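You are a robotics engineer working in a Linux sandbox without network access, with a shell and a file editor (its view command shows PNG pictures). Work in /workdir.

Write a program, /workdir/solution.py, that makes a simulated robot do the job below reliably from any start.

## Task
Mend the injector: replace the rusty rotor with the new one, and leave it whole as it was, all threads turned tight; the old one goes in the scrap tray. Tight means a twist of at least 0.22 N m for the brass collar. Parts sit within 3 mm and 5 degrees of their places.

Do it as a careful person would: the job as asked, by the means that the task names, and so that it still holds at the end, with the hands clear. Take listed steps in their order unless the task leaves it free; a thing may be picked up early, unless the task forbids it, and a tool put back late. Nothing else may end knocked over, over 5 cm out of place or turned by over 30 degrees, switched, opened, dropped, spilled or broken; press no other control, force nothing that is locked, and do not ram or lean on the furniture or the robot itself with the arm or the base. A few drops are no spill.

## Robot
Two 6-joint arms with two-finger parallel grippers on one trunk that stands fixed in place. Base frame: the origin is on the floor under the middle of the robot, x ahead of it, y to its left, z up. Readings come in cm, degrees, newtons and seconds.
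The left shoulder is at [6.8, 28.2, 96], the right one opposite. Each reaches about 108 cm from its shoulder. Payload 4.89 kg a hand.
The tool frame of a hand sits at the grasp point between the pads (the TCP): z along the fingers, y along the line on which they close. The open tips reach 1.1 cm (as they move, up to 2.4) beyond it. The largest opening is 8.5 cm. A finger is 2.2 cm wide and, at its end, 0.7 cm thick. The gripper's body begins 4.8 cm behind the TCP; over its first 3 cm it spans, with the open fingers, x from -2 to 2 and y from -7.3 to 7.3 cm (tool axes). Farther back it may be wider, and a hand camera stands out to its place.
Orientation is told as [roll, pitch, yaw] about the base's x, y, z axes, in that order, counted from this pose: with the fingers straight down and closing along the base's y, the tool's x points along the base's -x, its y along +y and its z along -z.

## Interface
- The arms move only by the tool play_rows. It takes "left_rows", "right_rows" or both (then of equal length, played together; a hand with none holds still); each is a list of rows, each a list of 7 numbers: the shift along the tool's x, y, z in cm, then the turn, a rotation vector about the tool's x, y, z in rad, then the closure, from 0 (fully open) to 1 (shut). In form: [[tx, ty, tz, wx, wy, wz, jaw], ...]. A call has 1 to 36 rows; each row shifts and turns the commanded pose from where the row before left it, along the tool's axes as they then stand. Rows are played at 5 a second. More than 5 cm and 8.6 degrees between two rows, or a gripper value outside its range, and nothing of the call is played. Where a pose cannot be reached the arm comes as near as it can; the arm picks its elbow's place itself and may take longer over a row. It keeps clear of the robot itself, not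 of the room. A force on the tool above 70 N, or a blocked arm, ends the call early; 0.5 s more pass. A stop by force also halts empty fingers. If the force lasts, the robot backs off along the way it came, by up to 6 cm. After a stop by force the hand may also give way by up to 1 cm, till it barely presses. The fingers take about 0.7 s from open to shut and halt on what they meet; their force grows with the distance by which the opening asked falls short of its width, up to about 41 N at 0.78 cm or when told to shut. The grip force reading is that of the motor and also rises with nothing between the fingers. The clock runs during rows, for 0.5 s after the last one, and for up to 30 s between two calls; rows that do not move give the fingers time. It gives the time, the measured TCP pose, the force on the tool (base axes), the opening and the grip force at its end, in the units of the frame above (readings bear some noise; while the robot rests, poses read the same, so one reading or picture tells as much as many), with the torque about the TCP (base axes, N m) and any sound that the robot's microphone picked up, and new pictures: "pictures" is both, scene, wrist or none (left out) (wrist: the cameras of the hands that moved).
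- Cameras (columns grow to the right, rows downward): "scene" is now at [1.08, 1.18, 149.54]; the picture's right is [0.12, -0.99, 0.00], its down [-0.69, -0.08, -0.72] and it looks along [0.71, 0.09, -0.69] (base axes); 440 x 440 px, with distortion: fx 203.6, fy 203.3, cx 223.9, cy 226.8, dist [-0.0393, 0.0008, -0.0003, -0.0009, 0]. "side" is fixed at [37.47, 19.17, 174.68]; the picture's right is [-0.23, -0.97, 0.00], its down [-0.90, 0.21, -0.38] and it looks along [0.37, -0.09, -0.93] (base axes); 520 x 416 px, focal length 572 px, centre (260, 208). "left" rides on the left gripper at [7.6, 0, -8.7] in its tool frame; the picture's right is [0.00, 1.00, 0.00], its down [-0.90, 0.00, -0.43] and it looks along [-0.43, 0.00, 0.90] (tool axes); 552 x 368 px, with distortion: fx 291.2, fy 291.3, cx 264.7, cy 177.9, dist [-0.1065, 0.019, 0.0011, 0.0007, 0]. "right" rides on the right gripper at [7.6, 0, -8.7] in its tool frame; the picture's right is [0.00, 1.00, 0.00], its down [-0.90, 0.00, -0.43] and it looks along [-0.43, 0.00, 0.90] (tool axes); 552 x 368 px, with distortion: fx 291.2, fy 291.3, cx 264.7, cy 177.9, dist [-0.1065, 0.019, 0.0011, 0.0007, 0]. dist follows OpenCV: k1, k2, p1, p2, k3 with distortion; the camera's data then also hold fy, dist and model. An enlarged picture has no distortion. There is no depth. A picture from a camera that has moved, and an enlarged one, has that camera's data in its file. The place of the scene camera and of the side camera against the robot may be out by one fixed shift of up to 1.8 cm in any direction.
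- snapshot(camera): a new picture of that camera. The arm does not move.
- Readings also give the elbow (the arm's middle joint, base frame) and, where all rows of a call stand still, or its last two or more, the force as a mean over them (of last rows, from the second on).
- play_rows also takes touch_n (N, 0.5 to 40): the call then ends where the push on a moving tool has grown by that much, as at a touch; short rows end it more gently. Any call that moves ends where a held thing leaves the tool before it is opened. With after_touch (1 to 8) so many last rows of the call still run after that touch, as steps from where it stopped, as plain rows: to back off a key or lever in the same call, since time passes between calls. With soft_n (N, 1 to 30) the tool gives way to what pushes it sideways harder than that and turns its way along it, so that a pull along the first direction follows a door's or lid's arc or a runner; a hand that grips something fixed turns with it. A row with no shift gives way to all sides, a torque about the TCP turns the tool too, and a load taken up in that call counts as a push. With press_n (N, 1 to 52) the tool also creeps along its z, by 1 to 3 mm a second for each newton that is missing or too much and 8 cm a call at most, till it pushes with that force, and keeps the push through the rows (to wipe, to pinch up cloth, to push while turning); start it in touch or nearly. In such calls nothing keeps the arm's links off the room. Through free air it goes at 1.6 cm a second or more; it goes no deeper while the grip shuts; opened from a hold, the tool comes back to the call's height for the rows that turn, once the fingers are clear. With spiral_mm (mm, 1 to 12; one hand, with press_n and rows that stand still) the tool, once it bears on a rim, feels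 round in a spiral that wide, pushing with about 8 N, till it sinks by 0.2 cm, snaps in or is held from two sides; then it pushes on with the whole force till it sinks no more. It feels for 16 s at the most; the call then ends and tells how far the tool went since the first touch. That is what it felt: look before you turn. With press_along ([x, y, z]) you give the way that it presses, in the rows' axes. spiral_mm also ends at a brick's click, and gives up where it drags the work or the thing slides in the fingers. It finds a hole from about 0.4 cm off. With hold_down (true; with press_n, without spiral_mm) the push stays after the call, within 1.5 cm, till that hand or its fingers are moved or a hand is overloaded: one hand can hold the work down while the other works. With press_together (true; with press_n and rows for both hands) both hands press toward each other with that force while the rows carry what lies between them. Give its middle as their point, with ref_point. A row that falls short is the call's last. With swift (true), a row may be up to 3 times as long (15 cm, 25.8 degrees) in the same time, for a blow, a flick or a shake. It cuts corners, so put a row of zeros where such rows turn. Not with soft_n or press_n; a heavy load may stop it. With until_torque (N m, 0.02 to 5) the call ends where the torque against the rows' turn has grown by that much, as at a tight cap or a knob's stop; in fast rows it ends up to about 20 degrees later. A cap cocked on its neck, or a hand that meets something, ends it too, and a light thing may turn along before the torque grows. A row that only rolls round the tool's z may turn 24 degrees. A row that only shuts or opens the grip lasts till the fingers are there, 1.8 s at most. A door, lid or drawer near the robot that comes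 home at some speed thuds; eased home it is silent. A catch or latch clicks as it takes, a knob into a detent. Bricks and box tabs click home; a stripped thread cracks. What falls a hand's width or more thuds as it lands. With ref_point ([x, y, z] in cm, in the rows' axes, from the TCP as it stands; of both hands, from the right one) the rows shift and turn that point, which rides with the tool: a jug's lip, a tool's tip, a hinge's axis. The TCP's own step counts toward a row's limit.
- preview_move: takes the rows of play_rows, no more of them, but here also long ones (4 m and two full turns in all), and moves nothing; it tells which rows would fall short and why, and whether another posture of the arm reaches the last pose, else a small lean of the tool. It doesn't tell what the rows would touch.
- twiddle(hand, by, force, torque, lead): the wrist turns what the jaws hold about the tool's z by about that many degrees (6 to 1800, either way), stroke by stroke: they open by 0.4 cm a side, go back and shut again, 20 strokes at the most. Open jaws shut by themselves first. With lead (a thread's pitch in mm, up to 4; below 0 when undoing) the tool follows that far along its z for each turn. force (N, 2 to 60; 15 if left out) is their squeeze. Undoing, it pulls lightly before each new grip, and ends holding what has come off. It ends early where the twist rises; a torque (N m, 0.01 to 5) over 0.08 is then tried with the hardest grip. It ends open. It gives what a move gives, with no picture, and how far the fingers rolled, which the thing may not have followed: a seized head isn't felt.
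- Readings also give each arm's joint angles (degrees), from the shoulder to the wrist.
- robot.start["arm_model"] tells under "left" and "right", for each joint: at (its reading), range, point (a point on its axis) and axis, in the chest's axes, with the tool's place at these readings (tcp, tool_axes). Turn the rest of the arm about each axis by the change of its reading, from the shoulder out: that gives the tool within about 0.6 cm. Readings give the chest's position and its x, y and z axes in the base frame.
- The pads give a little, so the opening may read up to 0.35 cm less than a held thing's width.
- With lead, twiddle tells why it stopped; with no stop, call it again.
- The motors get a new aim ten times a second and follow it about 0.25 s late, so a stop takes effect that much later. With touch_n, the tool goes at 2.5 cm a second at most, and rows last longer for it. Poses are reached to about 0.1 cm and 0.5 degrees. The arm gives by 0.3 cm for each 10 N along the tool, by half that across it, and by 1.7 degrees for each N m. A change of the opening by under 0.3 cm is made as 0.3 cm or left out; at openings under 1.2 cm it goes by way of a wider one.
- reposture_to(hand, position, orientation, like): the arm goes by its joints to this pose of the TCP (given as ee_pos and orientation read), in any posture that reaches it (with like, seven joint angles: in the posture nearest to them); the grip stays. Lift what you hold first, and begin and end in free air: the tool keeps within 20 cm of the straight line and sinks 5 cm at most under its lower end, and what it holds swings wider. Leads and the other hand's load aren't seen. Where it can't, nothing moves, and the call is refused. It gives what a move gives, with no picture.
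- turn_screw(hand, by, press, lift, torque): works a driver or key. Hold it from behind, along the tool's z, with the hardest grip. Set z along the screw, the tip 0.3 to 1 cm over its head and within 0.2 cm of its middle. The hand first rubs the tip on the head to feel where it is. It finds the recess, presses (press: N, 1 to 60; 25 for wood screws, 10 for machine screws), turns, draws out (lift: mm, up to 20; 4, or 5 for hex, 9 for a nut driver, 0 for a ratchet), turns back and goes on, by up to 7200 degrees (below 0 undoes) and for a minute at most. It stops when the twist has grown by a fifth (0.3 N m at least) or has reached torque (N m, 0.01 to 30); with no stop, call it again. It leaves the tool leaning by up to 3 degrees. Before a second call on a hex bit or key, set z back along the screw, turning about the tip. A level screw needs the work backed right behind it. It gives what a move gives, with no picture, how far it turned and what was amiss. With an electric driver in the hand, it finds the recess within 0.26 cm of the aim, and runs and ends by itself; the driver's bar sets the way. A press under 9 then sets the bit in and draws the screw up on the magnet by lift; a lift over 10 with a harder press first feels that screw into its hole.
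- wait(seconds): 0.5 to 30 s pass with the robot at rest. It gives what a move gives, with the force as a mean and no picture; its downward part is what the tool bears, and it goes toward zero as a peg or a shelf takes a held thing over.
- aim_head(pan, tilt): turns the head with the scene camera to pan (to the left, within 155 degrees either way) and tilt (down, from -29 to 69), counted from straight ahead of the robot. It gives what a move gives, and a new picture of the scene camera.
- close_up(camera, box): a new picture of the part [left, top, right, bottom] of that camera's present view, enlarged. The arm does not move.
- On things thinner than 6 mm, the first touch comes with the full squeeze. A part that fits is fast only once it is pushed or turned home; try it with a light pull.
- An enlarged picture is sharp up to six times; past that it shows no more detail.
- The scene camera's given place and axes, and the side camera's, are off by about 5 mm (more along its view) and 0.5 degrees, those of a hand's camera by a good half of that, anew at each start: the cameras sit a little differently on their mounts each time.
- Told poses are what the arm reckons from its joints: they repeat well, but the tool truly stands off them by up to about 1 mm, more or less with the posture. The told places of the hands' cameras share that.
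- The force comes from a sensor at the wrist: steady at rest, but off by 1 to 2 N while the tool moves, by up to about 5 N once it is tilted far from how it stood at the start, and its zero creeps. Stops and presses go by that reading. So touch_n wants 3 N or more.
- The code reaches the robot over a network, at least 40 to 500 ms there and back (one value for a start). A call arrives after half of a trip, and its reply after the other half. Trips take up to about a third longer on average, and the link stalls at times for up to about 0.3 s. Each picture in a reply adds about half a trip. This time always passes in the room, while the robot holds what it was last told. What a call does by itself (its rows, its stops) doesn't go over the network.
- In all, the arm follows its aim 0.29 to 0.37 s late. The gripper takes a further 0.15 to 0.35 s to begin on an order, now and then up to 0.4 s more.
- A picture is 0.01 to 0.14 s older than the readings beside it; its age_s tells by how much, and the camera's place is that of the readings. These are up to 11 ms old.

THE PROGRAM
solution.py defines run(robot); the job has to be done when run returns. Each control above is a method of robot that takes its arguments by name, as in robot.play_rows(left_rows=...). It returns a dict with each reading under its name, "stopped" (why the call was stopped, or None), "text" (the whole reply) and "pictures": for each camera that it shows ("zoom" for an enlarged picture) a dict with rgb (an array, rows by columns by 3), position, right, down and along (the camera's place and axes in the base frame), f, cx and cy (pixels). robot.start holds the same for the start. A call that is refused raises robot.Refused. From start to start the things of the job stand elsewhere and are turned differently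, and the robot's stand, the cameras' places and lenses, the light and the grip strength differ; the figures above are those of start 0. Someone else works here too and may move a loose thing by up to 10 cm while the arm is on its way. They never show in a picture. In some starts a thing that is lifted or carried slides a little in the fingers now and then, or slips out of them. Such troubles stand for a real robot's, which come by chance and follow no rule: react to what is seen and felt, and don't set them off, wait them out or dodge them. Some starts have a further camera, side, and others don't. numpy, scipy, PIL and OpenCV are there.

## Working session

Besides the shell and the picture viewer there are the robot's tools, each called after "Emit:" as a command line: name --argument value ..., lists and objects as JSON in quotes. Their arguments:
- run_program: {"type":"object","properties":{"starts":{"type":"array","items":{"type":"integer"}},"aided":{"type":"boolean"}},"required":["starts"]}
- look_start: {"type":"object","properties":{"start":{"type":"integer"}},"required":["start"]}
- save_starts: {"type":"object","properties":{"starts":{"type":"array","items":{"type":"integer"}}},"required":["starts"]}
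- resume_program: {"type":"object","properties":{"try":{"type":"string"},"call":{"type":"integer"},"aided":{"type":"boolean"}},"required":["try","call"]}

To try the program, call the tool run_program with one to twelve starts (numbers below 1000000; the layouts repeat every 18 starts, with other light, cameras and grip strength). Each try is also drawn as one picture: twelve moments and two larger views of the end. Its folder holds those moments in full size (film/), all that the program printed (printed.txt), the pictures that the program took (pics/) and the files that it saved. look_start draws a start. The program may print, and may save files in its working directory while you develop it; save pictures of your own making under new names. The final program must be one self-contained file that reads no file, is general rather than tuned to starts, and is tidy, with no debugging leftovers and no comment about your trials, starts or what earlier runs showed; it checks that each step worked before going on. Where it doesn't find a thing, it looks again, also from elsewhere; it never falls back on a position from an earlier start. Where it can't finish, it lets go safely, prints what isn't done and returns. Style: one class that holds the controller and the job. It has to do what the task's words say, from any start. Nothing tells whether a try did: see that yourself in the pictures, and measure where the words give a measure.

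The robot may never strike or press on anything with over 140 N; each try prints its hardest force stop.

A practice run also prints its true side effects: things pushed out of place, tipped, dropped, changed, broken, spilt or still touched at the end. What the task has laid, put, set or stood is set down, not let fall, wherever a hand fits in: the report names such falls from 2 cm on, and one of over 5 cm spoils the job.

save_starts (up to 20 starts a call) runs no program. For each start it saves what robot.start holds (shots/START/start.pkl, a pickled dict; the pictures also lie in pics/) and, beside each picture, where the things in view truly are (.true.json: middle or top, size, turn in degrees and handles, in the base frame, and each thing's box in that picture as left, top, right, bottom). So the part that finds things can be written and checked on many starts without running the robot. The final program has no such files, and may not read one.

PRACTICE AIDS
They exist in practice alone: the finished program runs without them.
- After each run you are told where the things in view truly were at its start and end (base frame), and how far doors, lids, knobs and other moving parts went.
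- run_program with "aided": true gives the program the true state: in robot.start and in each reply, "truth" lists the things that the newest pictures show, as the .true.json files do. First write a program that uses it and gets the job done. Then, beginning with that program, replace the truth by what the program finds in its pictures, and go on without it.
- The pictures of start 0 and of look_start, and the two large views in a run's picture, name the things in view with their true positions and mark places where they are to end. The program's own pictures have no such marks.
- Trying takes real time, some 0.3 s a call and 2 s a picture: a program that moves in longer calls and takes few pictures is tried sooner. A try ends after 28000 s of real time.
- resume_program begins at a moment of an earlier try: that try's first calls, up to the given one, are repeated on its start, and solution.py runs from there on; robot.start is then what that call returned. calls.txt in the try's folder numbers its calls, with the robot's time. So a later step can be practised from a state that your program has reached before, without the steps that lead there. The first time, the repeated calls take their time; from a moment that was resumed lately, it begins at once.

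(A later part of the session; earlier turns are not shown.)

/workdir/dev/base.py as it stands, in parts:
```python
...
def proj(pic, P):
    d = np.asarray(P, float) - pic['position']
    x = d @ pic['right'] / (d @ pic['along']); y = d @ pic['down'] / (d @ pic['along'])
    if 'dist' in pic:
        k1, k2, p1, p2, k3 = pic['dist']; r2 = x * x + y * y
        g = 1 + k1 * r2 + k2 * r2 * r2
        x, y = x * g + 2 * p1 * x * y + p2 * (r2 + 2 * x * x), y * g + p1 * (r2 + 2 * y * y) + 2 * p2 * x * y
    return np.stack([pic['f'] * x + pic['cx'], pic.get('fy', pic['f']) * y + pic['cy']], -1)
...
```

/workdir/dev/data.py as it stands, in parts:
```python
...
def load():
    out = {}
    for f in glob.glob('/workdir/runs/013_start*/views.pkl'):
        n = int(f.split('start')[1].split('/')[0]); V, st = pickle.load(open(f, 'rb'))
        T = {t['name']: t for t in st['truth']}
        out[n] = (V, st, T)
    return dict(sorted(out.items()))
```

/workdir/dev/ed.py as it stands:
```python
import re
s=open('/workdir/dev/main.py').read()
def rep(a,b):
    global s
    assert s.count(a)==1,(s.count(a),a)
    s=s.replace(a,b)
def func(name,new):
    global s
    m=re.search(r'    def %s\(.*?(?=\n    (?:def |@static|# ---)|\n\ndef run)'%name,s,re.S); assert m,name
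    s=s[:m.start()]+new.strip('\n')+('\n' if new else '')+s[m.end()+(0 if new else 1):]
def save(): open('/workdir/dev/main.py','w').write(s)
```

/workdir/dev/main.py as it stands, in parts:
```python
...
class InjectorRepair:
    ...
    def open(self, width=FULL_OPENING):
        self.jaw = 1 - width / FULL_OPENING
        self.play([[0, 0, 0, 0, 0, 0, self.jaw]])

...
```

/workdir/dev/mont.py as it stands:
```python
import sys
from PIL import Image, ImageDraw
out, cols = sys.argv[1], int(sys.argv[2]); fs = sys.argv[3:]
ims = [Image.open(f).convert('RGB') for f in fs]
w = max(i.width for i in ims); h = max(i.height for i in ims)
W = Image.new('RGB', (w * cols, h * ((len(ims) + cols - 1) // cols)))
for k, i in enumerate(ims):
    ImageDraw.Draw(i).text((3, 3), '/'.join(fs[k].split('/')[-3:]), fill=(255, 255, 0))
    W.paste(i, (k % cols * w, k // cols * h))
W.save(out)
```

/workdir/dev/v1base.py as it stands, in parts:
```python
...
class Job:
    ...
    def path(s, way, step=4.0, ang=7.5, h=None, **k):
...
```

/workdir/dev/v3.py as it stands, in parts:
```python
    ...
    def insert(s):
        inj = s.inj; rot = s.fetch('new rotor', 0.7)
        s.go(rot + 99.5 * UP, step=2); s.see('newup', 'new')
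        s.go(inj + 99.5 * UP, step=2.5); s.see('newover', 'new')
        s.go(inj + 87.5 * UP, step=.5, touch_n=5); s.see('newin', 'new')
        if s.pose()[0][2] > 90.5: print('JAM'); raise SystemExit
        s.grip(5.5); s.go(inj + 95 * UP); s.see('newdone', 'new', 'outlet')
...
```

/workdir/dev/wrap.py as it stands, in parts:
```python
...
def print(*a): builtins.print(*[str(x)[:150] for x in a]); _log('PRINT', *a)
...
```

View /tmp/m.png

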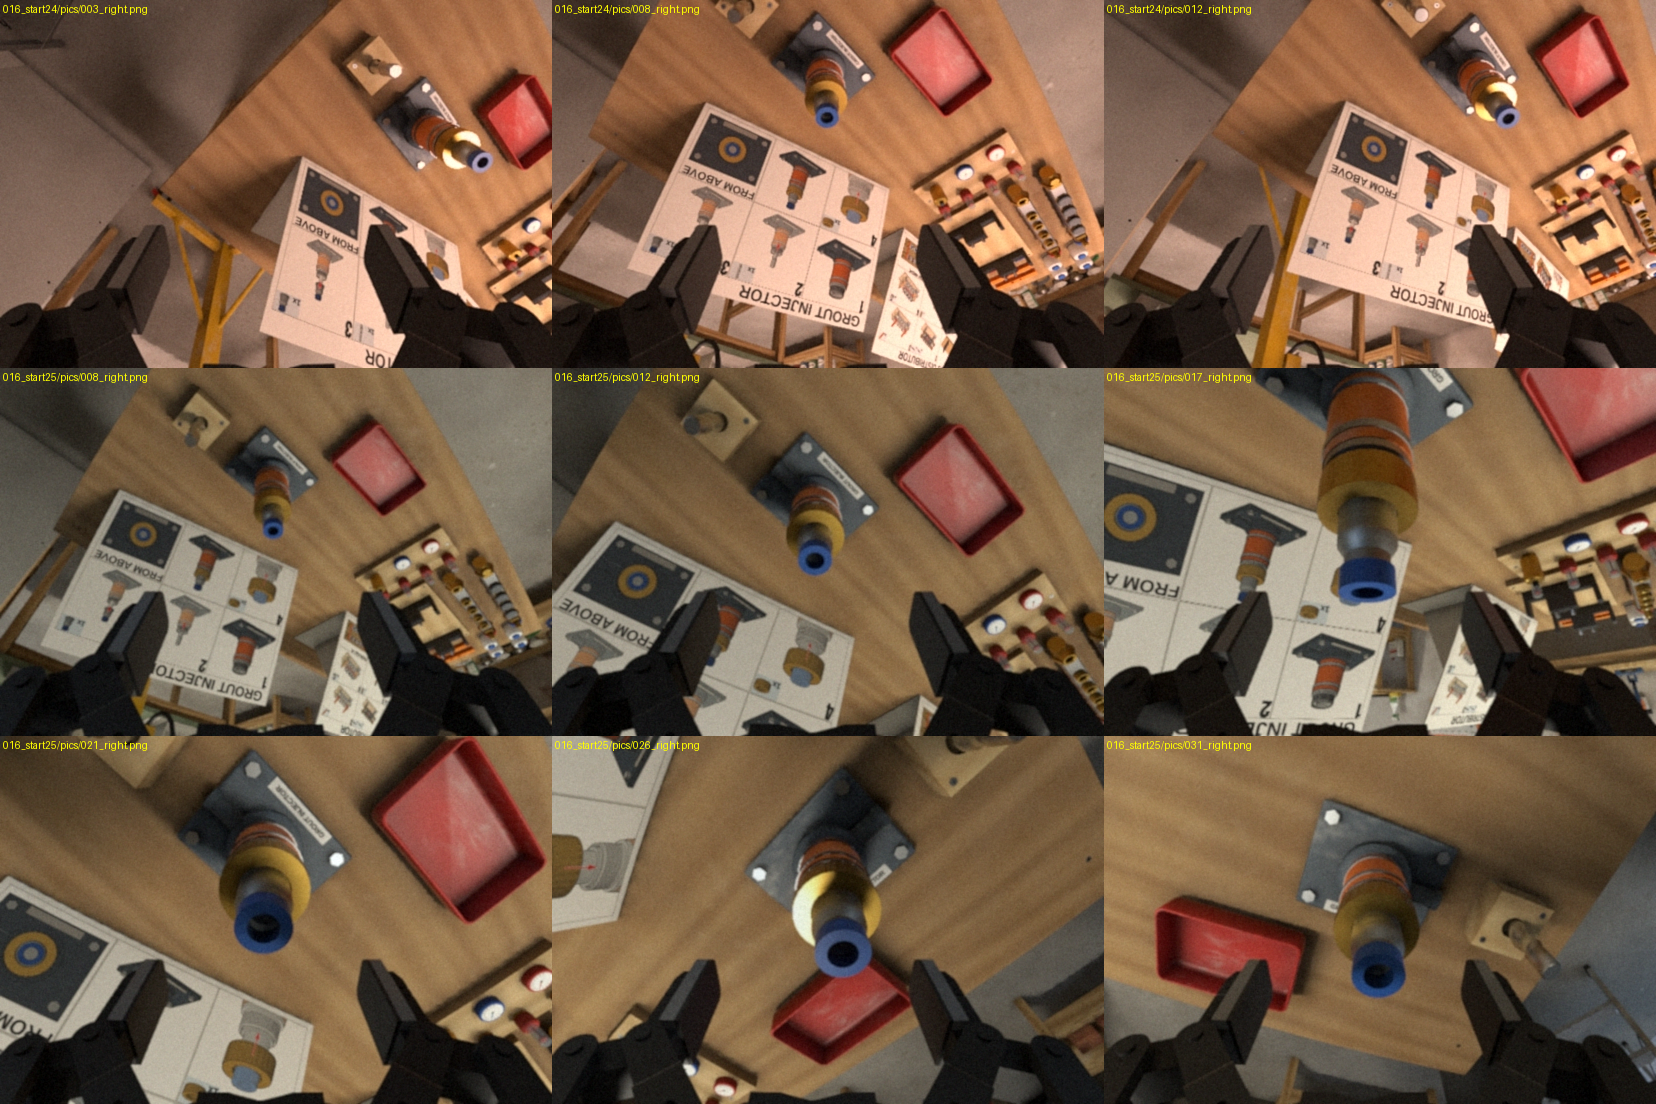

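```bash
cd /workdir && grep -B4 -A3 -m1 'left the tool' runs/016_start30/log.txt | sed 's/<scrap_old_rotor//; s/| new rotor.*| rusty/| rusty/' | cut -c1-260
```

```text
222 snap<look<survey snapshot | rusty rotor [66.7, 6.1, 102.5] y-122.0 t63 | scrap tray [79.9, 16.2, 75.7] y-133.0 t0
224 move<travel<look<survey t 299.5 [64.44, -2.9, 106.07] [0.2, 0.1, 0.2] F [0.7, 0.0, -1.9] T [-0.01, 0.02, 0.01] w 1.76 gf 35.4 q 22.5  
225 rest<snap<look<survey t 300.4 [64.46, -2.89, 106.1] [0.2, 0.1, 0.2] F [0.9, 0.2, -2.0] T [-0.04, 0.05, 0.01] w 1.76 gf 35.6 q 22.5  
226 snap<look<survey snapshot | rusty rotor [59.8, -2.9, 102.6] y-121.0 t63 | scrap tray [79.9, 16.2, 75.7] y-133.0 t0
228 move<travel<look<survey t 302.1 [71.31, -11.75, 106.06] [-0.1, 0.3, 0.3] F [-0.1, -0.1, -0.5] T [-0.02, 0.01, 0.0] w 0.0 gf 28.7 q 13.9 stopped in row 5 (right hand): the held thing left the tool; heard: thud
PRINT lay the rusty rotor in the scrap tray: stopped in row 5 (right hand): the held thing left the tool
229 open<let_go<back_off t 303.4 [71.33, -11.77, 106.05] [-0.2, 0.3, 0.3] F [-0.6, 0.2, -0.1] T [-0.04, -0.08, 0.0] w 2.0 gf 0.1 q 13.9  heard: thud
230 move<back_off t 304.4 [71.33, -11.78, 106.05] [-0.2, 0.3, 0.2] F [-0.7, 0.0, -0.1] T [-0.01, -0.09, -0.01] w 2.0 gf 0.0 q 13.9  
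```

Emit:
save_starts --starts '[24,25,40,41,42,43,44,45,46,47,48,49,50,51,52,53,54,55,56,57]'

```text
shots/24: start.pkl, pics/000_scene.true.json, pics/000_right.true.json, pics/000_left.true.json, pics/000_side.true.json
shots/25: start.pkl, pics/000_scene.true.json, pics/000_right.true.json, pics/000_left.true.json, pics/000_side.true.json
shots/40: start.pkl, pics/000_scene.true.json, pics/000_right.true.json, pics/000_left.true.json, pics/000_side.true.json
shots/41: start.pkl, pics/000_scene.true.json, pics/000_right.true.json, pics/000_left.true.json, pics/000_side.true.json
shots/42: start.pkl, pics/000_scene.true.json, pics/000_right.true.json, pics/000_left.true.json, pics/000_side.true.json
shots/43: start.pkl, pics/000_scene.true.json, pics/000_right.true.json, pics/000_left.true.json, pics/000_side.true.json
shots/44: start.pkl, pics/000_scene.true.json, pics/000_right.true.json, pics/000_left.true.json, pics/000_side.true.json
shots/45: start.pkl, pics/000_scene.true.json, pics/000_right.true.json, pics/000_left.true.json, pics/000_side.true.json
shots/46: start.pkl, pics/000_scene.true.json, pics/000_right.true.json, pics/000_left.true.json, pics/000_side.true.json
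shots/47: start.pkl, pics/000_scene.true.json, pics/000_right.true.json, pics/000_left.true.json, pics/000_side.true.json
shots/48: start.pkl, pics/000_scene.true.json, pics/000_right.true.json, pics/000_left.true.json, pics/000_side.true.json
shots/49: start.pkl, pics/000_scene.true.json, pics/000_right.true.json, pics/000_left.true.json, pics/000_side.true.json
shots/50: start.pkl, pics/000_scene.true.json, pics/000_right.true.json, pics/000_left.true.json, pics/000_side.true.json
shots/51: start.pkl, pics/000_scene.true.json, pics/000_right.true.json, pics/000_left.true.json, pics/000_side.true.json
shots/52: start.pkl, pics/000_scene.true.json, pics/000_right.true.json, pics/000_left.true.json, pics/000_side.true.json
shots/53: start.pkl, pics/000_scene.true.json, pics/000_right.true.json, pics/000_left.true.json, pics/000_side.true.json
shots/54: start.pkl, pics/000_scene.true.json, pics/000_right.true.json, pics/000_left.true.json, pics/000_side.true.json
shots/55: start.pkl, pics/000_scene.true.json, pics/000_right.true.json, pics/000_left.true.json, pics/000_side.true.json
shots/56: start.pkl, pics/000_scene.true.json, pics/000_right.true.json, pics/000_left.true.json, pics/000_side.true.json
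shots/57: start.pkl, pics/000_scene.true.json, pics/000_right.true.json, pics/000_left.true.json, pics/000_side.true.json
```

Emit:
save_starts --starts '[58,59,60,61,62,63,64,65,66,67,68,69,70,71,72,73,74,75,76,77]'

```text
shots/58: start.pkl, pics/000_scene.true.json, pics/000_right.true.json, pics/000_left.true.json, pics/000_side.true.json
shots/59: start.pkl, pics/000_scene.true.json, pics/000_right.true.json, pics/000_left.true.json, pics/000_side.true.json
shots/60: start.pkl, pics/000_scene.true.json, pics/000_right.true.json, pics/000_left.true.json, pics/000_side.true.json
shots/61: start.pkl, pics/000_scene.true.json, pics/000_right.true.json, pics/000_left.true.json, pics/000_side.true.json
shots/62: start.pkl, pics/000_scene.true.json, pics/000_right.true.json, pics/000_left.true.json, pics/000_side.true.json
shots/63: start.pkl, pics/000_scene.true.json, pics/000_right.true.json, pics/000_left.true.json, pics/000_side.true.json
shots/64: start.pkl, pics/000_scene.true.json, pics/000_right.true.json, pics/000_left.true.json, pics/000_side.true.json
shots/65: start.pkl, pics/000_scene.true.json, pics/000_right.true.json, pics/000_left.true.json, pics/000_side.true.json
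shots/66: start.pkl, pics/000_scene.true.json, pics/000_right.true.json, pics/000_left.true.json, pics/000_side.true.json
shots/67: start.pkl, pics/000_scene.true.json, pics/000_right.true.json, pics/000_left.true.json, pics/000_side.true.json
shots/68: start.pkl, pics/000_scene.true.json, pics/000_right.true.json, pics/000_left.true.json, pics/000_side.true.json
shots/69: start.pkl, pics/000_scene.true.json, pics/000_right.true.json, pics/000_left.true.json, pics/000_side.true.json
shots/70: start.pkl, pics/000_scene.true.json, pics/000_right.true.json, pics/000_left.true.json, pics/000_side.true.json
shots/71: start.pkl, pics/000_scene.true.json, pics/000_right.true.json, pics/000_left.true.json, pics/000_side.true.json
shots/72: start.pkl, pics/000_scene.true.json, pics/000_right.true.json, pics/000_left.true.json, pics/000_side.true.json
shots/73: start.pkl, pics/000_scene.true.json, pics/000_right.true.json, pics/000_left.true.json, pics/000_side.true.json
shots/74: start.pkl, pics/000_scene.true.json, pics/000_right.true.json, pics/000_left.true.json, pics/000_side.true.json
shots/75: start.pkl, pics/000_scene.true.json, pics/000_right.true.json, pics/000_left.true.json, pics/000_side.true.json
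shots/76: start.pkl, pics/000_scene.true.json, pics/000_right.true.json, pics/000_left.true.json, pics/000_side.true.json
shots/77: start.pkl, pics/000_scene.true.json, pics/000_right.true.json, pics/000_left.true.json, pics/000_side.true.json
```

```bash
cd /workdir && cat > /tmp/wb.py <<'E'
import sys,glob,pickle,json; sys.path.insert(0,'dev')
import numpy as np, cv2
from base import proj
np.set_printoptions(precision=2,suppress=True,linewidth=220)
def gains(rgb):
    px=cv2.resize(rgb,None,fx=.25,fy=.25,interpolation=cv2.INTER_AREA).reshape(-1,3)
    px=px[(px.min(1)>.2)&(px.max(1)<.95)]
    warm=px[:,0]/px[:,2]; lo,hi=np.percentile(warm,[10,35])
    g=np.median((px/px.mean(1,keepdims=True))[(warm>lo)&(warm<hi)],0)
    return 1/g
rows=[]
for f in sorted(glob.glob('shots/*/start.pkl'),key=lambda f:int(f.split('/')[1])):
    n=int(f.split('/')[1]); st=pickle.load(open(f,'rb')); pic=st['pictures']['right']
    T={}
    for c in ('scene','right','side','left'):
        try: T.update({t['name']:t for t in json.load(open(f'shots/{n}/pics/000_{c}.true.json'))['things']})
        except Exception: pass
    rot=np.array(T['new rotor']['centre']); rot[2]=74
    rgb=cv2.GaussianBlur(pic['rgb'].astype(np.float32)/255,(0,0),1.5); g=gains(rgb)
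    def c(P,g):
        u=np.round(proj(pic,P)).astype(int).reshape(-1,2); u=u[(u[:,0]>=0)&(u[:,0]<552)&(u[:,1]>=0)&(u[:,1]<368)]
        if not len(u): return [np.nan]*2
        h=cv2.cvtColor((np.median(rgb[u[:,1],u[:,0]],0)*g).astype(np.float32)[None,None],cv2.COLOR_RGB2HSV)[0,0]; return [(h[0]+60)%360-60,h[1]]
    W=rot+np.array([[x,y,0] for x in (-8,-6,-4) for y in (8,11,14)]); Tr=np.array(T['worm scrap']['top'])+np.array([[x,y,0] for x in (-1,0,1) for y in (-1,0,1)])
    rows.append([n,*(1/g),*c(W,1),*c(W,g),*c(Tr,1),*c(Tr,g),rgb.mean(),pic['f']])
R=np.array(rows)
print('n cast(rgb) wood raw(h,s) wood wb tray raw tray wb mean f')
for k,nm in ((np.nanmin,'min'),(np.nanmedian,'med'),(np.nanmax,'max'),(np.nanstd,'std')): print(nm,k(R,0))
print(R[np.argsort(R[:,1]/R[:,3])][[0,1,2,-3,-2,-1]])
print(R[np.argsort(R[:,-2])][[0,1,-2,-1]])
E
python3 /tmp/wb.py
```

```text
n cast(rgb) wood raw(h,s) wood wb tray raw tray wb mean f
min [  0.     1.01   0.96   0.83  24.     0.38  29.69   0.31  -2.17   0.2   -4.45   0.01   0.27 291.2 ]
med [ 48.5    1.07   1.01   0.92  30.2    0.46  30.95   0.37   4.53   0.49  -1.94   0.42   0.34 291.2 ]
max [ 77.     1.21   1.02   0.99  35.88   0.58  42.38   0.4   32.37   0.64  84.58   0.54   0.59 291.2 ]
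std [24.99  0.03  0.01  0.03  1.85  0.04  1.62  0.01  4.18  0.07 11.32  0.07  0.05  0.  ]
[[  1.     1.01   1.01   0.99  32.2    0.38  31.16   0.37  -2.17   0.4   -3.97   0.4    0.37 291.2 ]
 [ 62.     1.01   1.01   0.97  34.72   0.39  33.12   0.36   1.17   0.47  -1.59   0.46   0.35 291.2 ]
 [ 59.     1.02   1.01   0.97  32.22   0.39  30.86   0.36   1.53   0.37  -2.72   0.36   0.41 291.2 ]
 [ 10.     1.13   1.     0.87  29.1    0.52  31.65   0.38   6.45   0.55  -1.49   0.43   0.37 291.2 ]
 [ 48.     1.14   1.01   0.85  28.79   0.55  31.1    0.4    6.25   0.64   0.16   0.51   0.3  291.2 ]
 [ 24.     1.21   0.96   0.83  24.     0.58  32.21   0.38   4.42   0.64  -2.1    0.48   0.34 291.2 ]]
[[ 40.     1.11   1.02   0.87  30.41   0.51  31.12   0.38   6.93   0.59   0.05   0.47   0.27 291.2 ]
 [  8.     1.08   1.01   0.92  29.84   0.47  31.15   0.37   3.7    0.49  -2.81   0.42   0.28 291.2 ]
 [ 77.     1.07   1.01   0.92  30.12   0.46  30.57   0.38   3.97   0.46  -3.19   0.4    0.43 291.2 ]
 [ 55.     1.11   1.     0.89  35.88   0.45  42.38   0.31  32.37   0.2   84.58   0.01   0.59 291.2 ]]
```

```bash
cd /workdir && python3 dev/mont.py /tmp/m.png 3 shots/55/pics/000_{right,left,scene}.png shots/{40,77,48}/pics/000_right.png
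```

```text
(no output)
```

View /tmp/m.png

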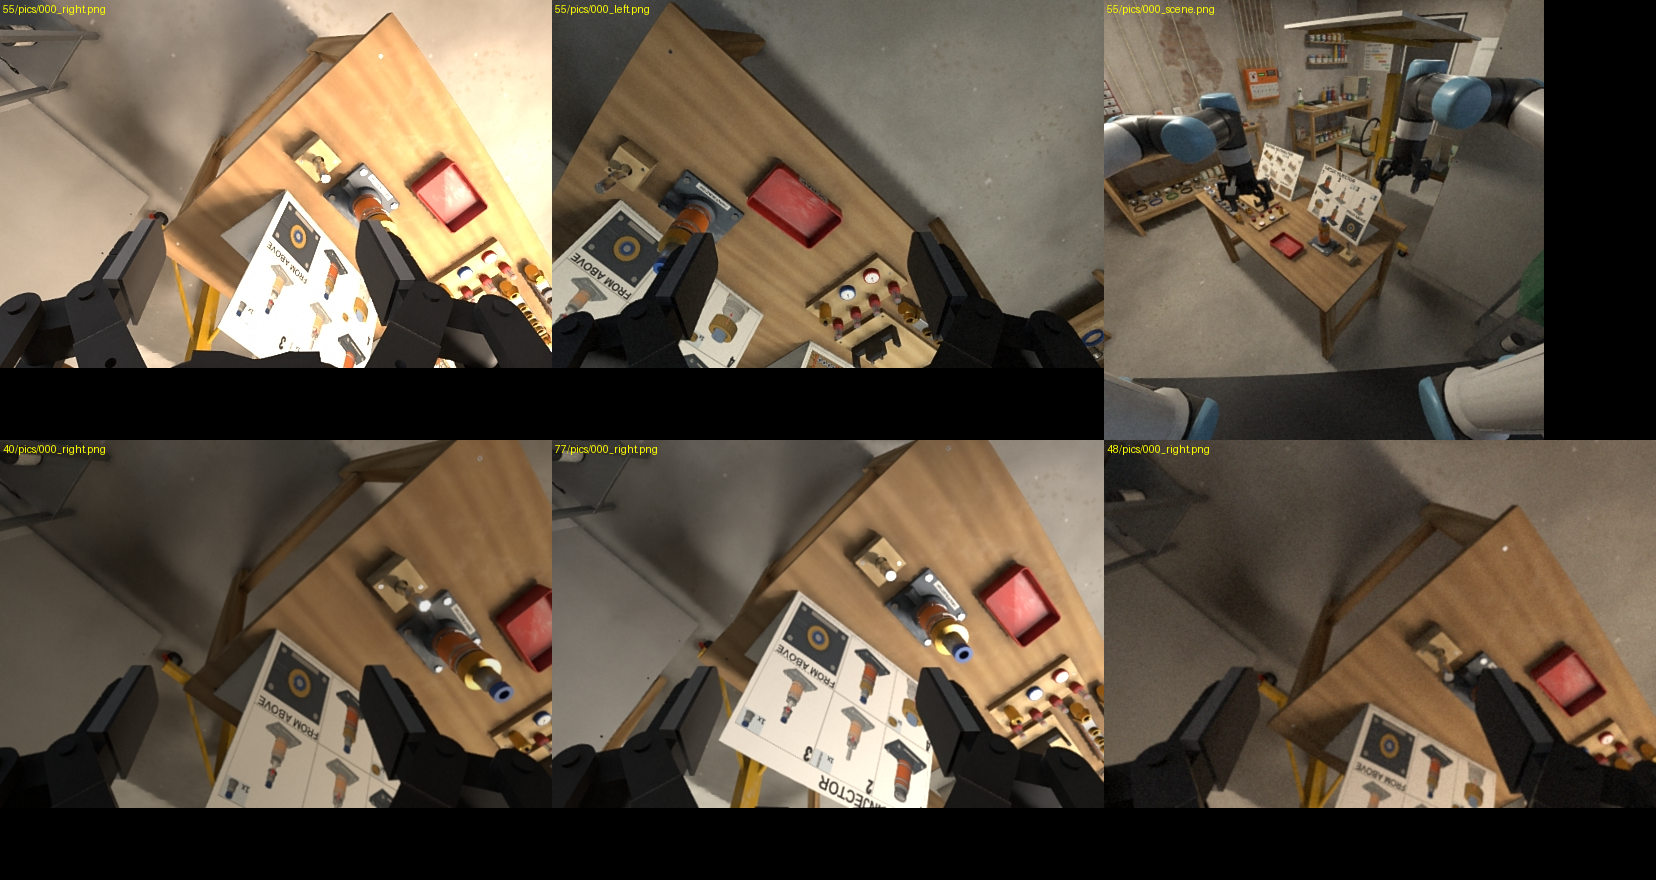

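```bash
cd /workdir && python3 - <<'E'
import glob,cv2,numpy as np
exec(open('/tmp/wb.py').read().split('rows=[]')[0])
out=[]
for cam in ('left','right','side','scene'):
    R=[]
    for f in glob.glob(f'shots/*/pics/000_{cam}.png'):
        rgb=cv2.imread(f)[:,:,::-1].astype(np.float32)/255; g=1/gains(rgb); gr=rgb.mean(2)
        noise=np.median(abs(gr-cv2.blur(gr,(3,3))))/gr.mean(); b=cv2.GaussianBlur(gr,(0,0),.7)
        sharp=np.percentile(np.hypot(*np.gradient(b)),99.5)/np.percentile(gr,95)
        R.append([gr.mean(),g[0]/g[2],g[1]/np.sqrt(g[0]*g[2]),noise*100,sharp*10,int(f.split('/')[1])])
    R=np.array(R); print(cam,len(R))
    for j,nm in enumerate(('mean','R/B','G','noise','sharp')):
        o=np.argsort(R[:,j]); print('  ',nm,[(round(R[i,j],2),int(R[i,-1])) for i in (*o[:2],o[len(o)//2],*o[-2:])].__repr__().replace('np.float64',''))
E
```

```text
left 58
   mean [((0.3), 3), ((0.31), 11), ((0.36), 49), ((0.44), 44), ((0.44), 12)]
   R/B [((1.02), 62), ((1.02), 15), ((1.16), 41), ((1.34), 46), ((1.42), 40)]
   G [((0.99), 77), ((0.99), 15), ((1.02), 70), ((1.04), 58), ((1.04), 4)]
   noise [((0.4), 76), ((0.43), 12), ((0.81), 75), ((1.41), 53), ((1.46), 77)]
   sharp [((2.17), 17), ((2.26), 76), ((2.88), 51), ((3.59), 65), ((3.6), 13)]
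right 58
   mean [((0.27), 40), ((0.28), 8), ((0.34), 24), ((0.43), 77), ((0.59), 55)]
   R/B [((1.02), 1), ((1.04), 62), ((1.16), 76), ((1.33), 48), ((1.47), 24)]
   G [((0.96), 24), ((0.99), 49), ((1.02), 43), ((1.03), 0), ((1.04), 12)]
   noise [((0.4), 55), ((0.46), 46), ((0.86), 2), ((1.74), 48), ((1.77), 25)]
   sharp [((2.0), 45), ((2.05), 0), ((2.56), 41), ((3.04), 56), ((3.2), 70)]
side 58
   mean [((0.33), 41), ((0.34), 5), ((0.39), 51), ((0.51), 65), ((0.51), 15)]
   R/B [((0.95), 5), ((1.01), 62), ((1.14), 65), ((1.28), 14), ((1.31), 53)]
   G [((0.99), 67), ((0.99), 24), ((1.01), 48), ((1.04), 9), ((1.05), 5)]
   noise [((0.5), 40), ((0.51), 5), ((0.83), 52), ((1.64), 76), ((1.8), 70)]
   sharp [((2.55), 5), ((2.58), 65), ((3.09), 57), ((3.79), 72), ((3.83), 45)]
scene 58
   mean [((0.15), 14), ((0.27), 50), ((0.35), 74), ((0.41), 58), ((0.46), 59)]
   R/B [((1.02), 70), ((1.04), 41), ((1.13), 13), ((1.26), 40), ((1.29), 64)]
   G [((0.99), 24), ((0.99), 56), ((1.01), 60), ((1.04), 9), ((1.04), 58)]
   noise [((0.65), 11), ((0.65), 71), ((1.1), 1), ((2.13), 50), ((3.46), 14)]
   sharp [((2.55), 59), ((2.55), 13), ((2.96), 24), ((3.38), 14), ((3.39), 48)]
```

```bash
cd /workdir; wc dev/main.py; ls dev runs | head -80
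```

```text
  676  4102 34304 dev/main.py
dev:
base.py
build.sh
data.py
e1.py
e2.py
e3.py
e4.py
e5.py
e6.py
ed.py
gather.py
l.sh
lg.sh
main.py
mont.py
p1.py
quiet.py
slips.sh
tq.py
v1.py
v1base.py
v2.py
v3.py
wrap.py

runs:
002_start0
003_start0
004_start0
005_start0
006_start0
007_start0
008_start0
009_start0
010_start0
011_start1
011_start10
011_start11
011_start12
011_start2
011_start3
011_start4
011_start5
011_start6
011_start7
011_start8
011_start9
012_start13
012_start14
012_start15
012_start16
012_start17
012_start18
012_start19
012_start20
012_start21
012_start22
012_start23
012_start24
013_start0
013_start1
013_start10
013_start11
013_start2
013_start3
013_start4
013_start5
013_start6
013_start7
013_start8
013_start9
014_start0
014_start3
014_start5
014_start8
015_start0
015_start2
015_start5
015_start8
```

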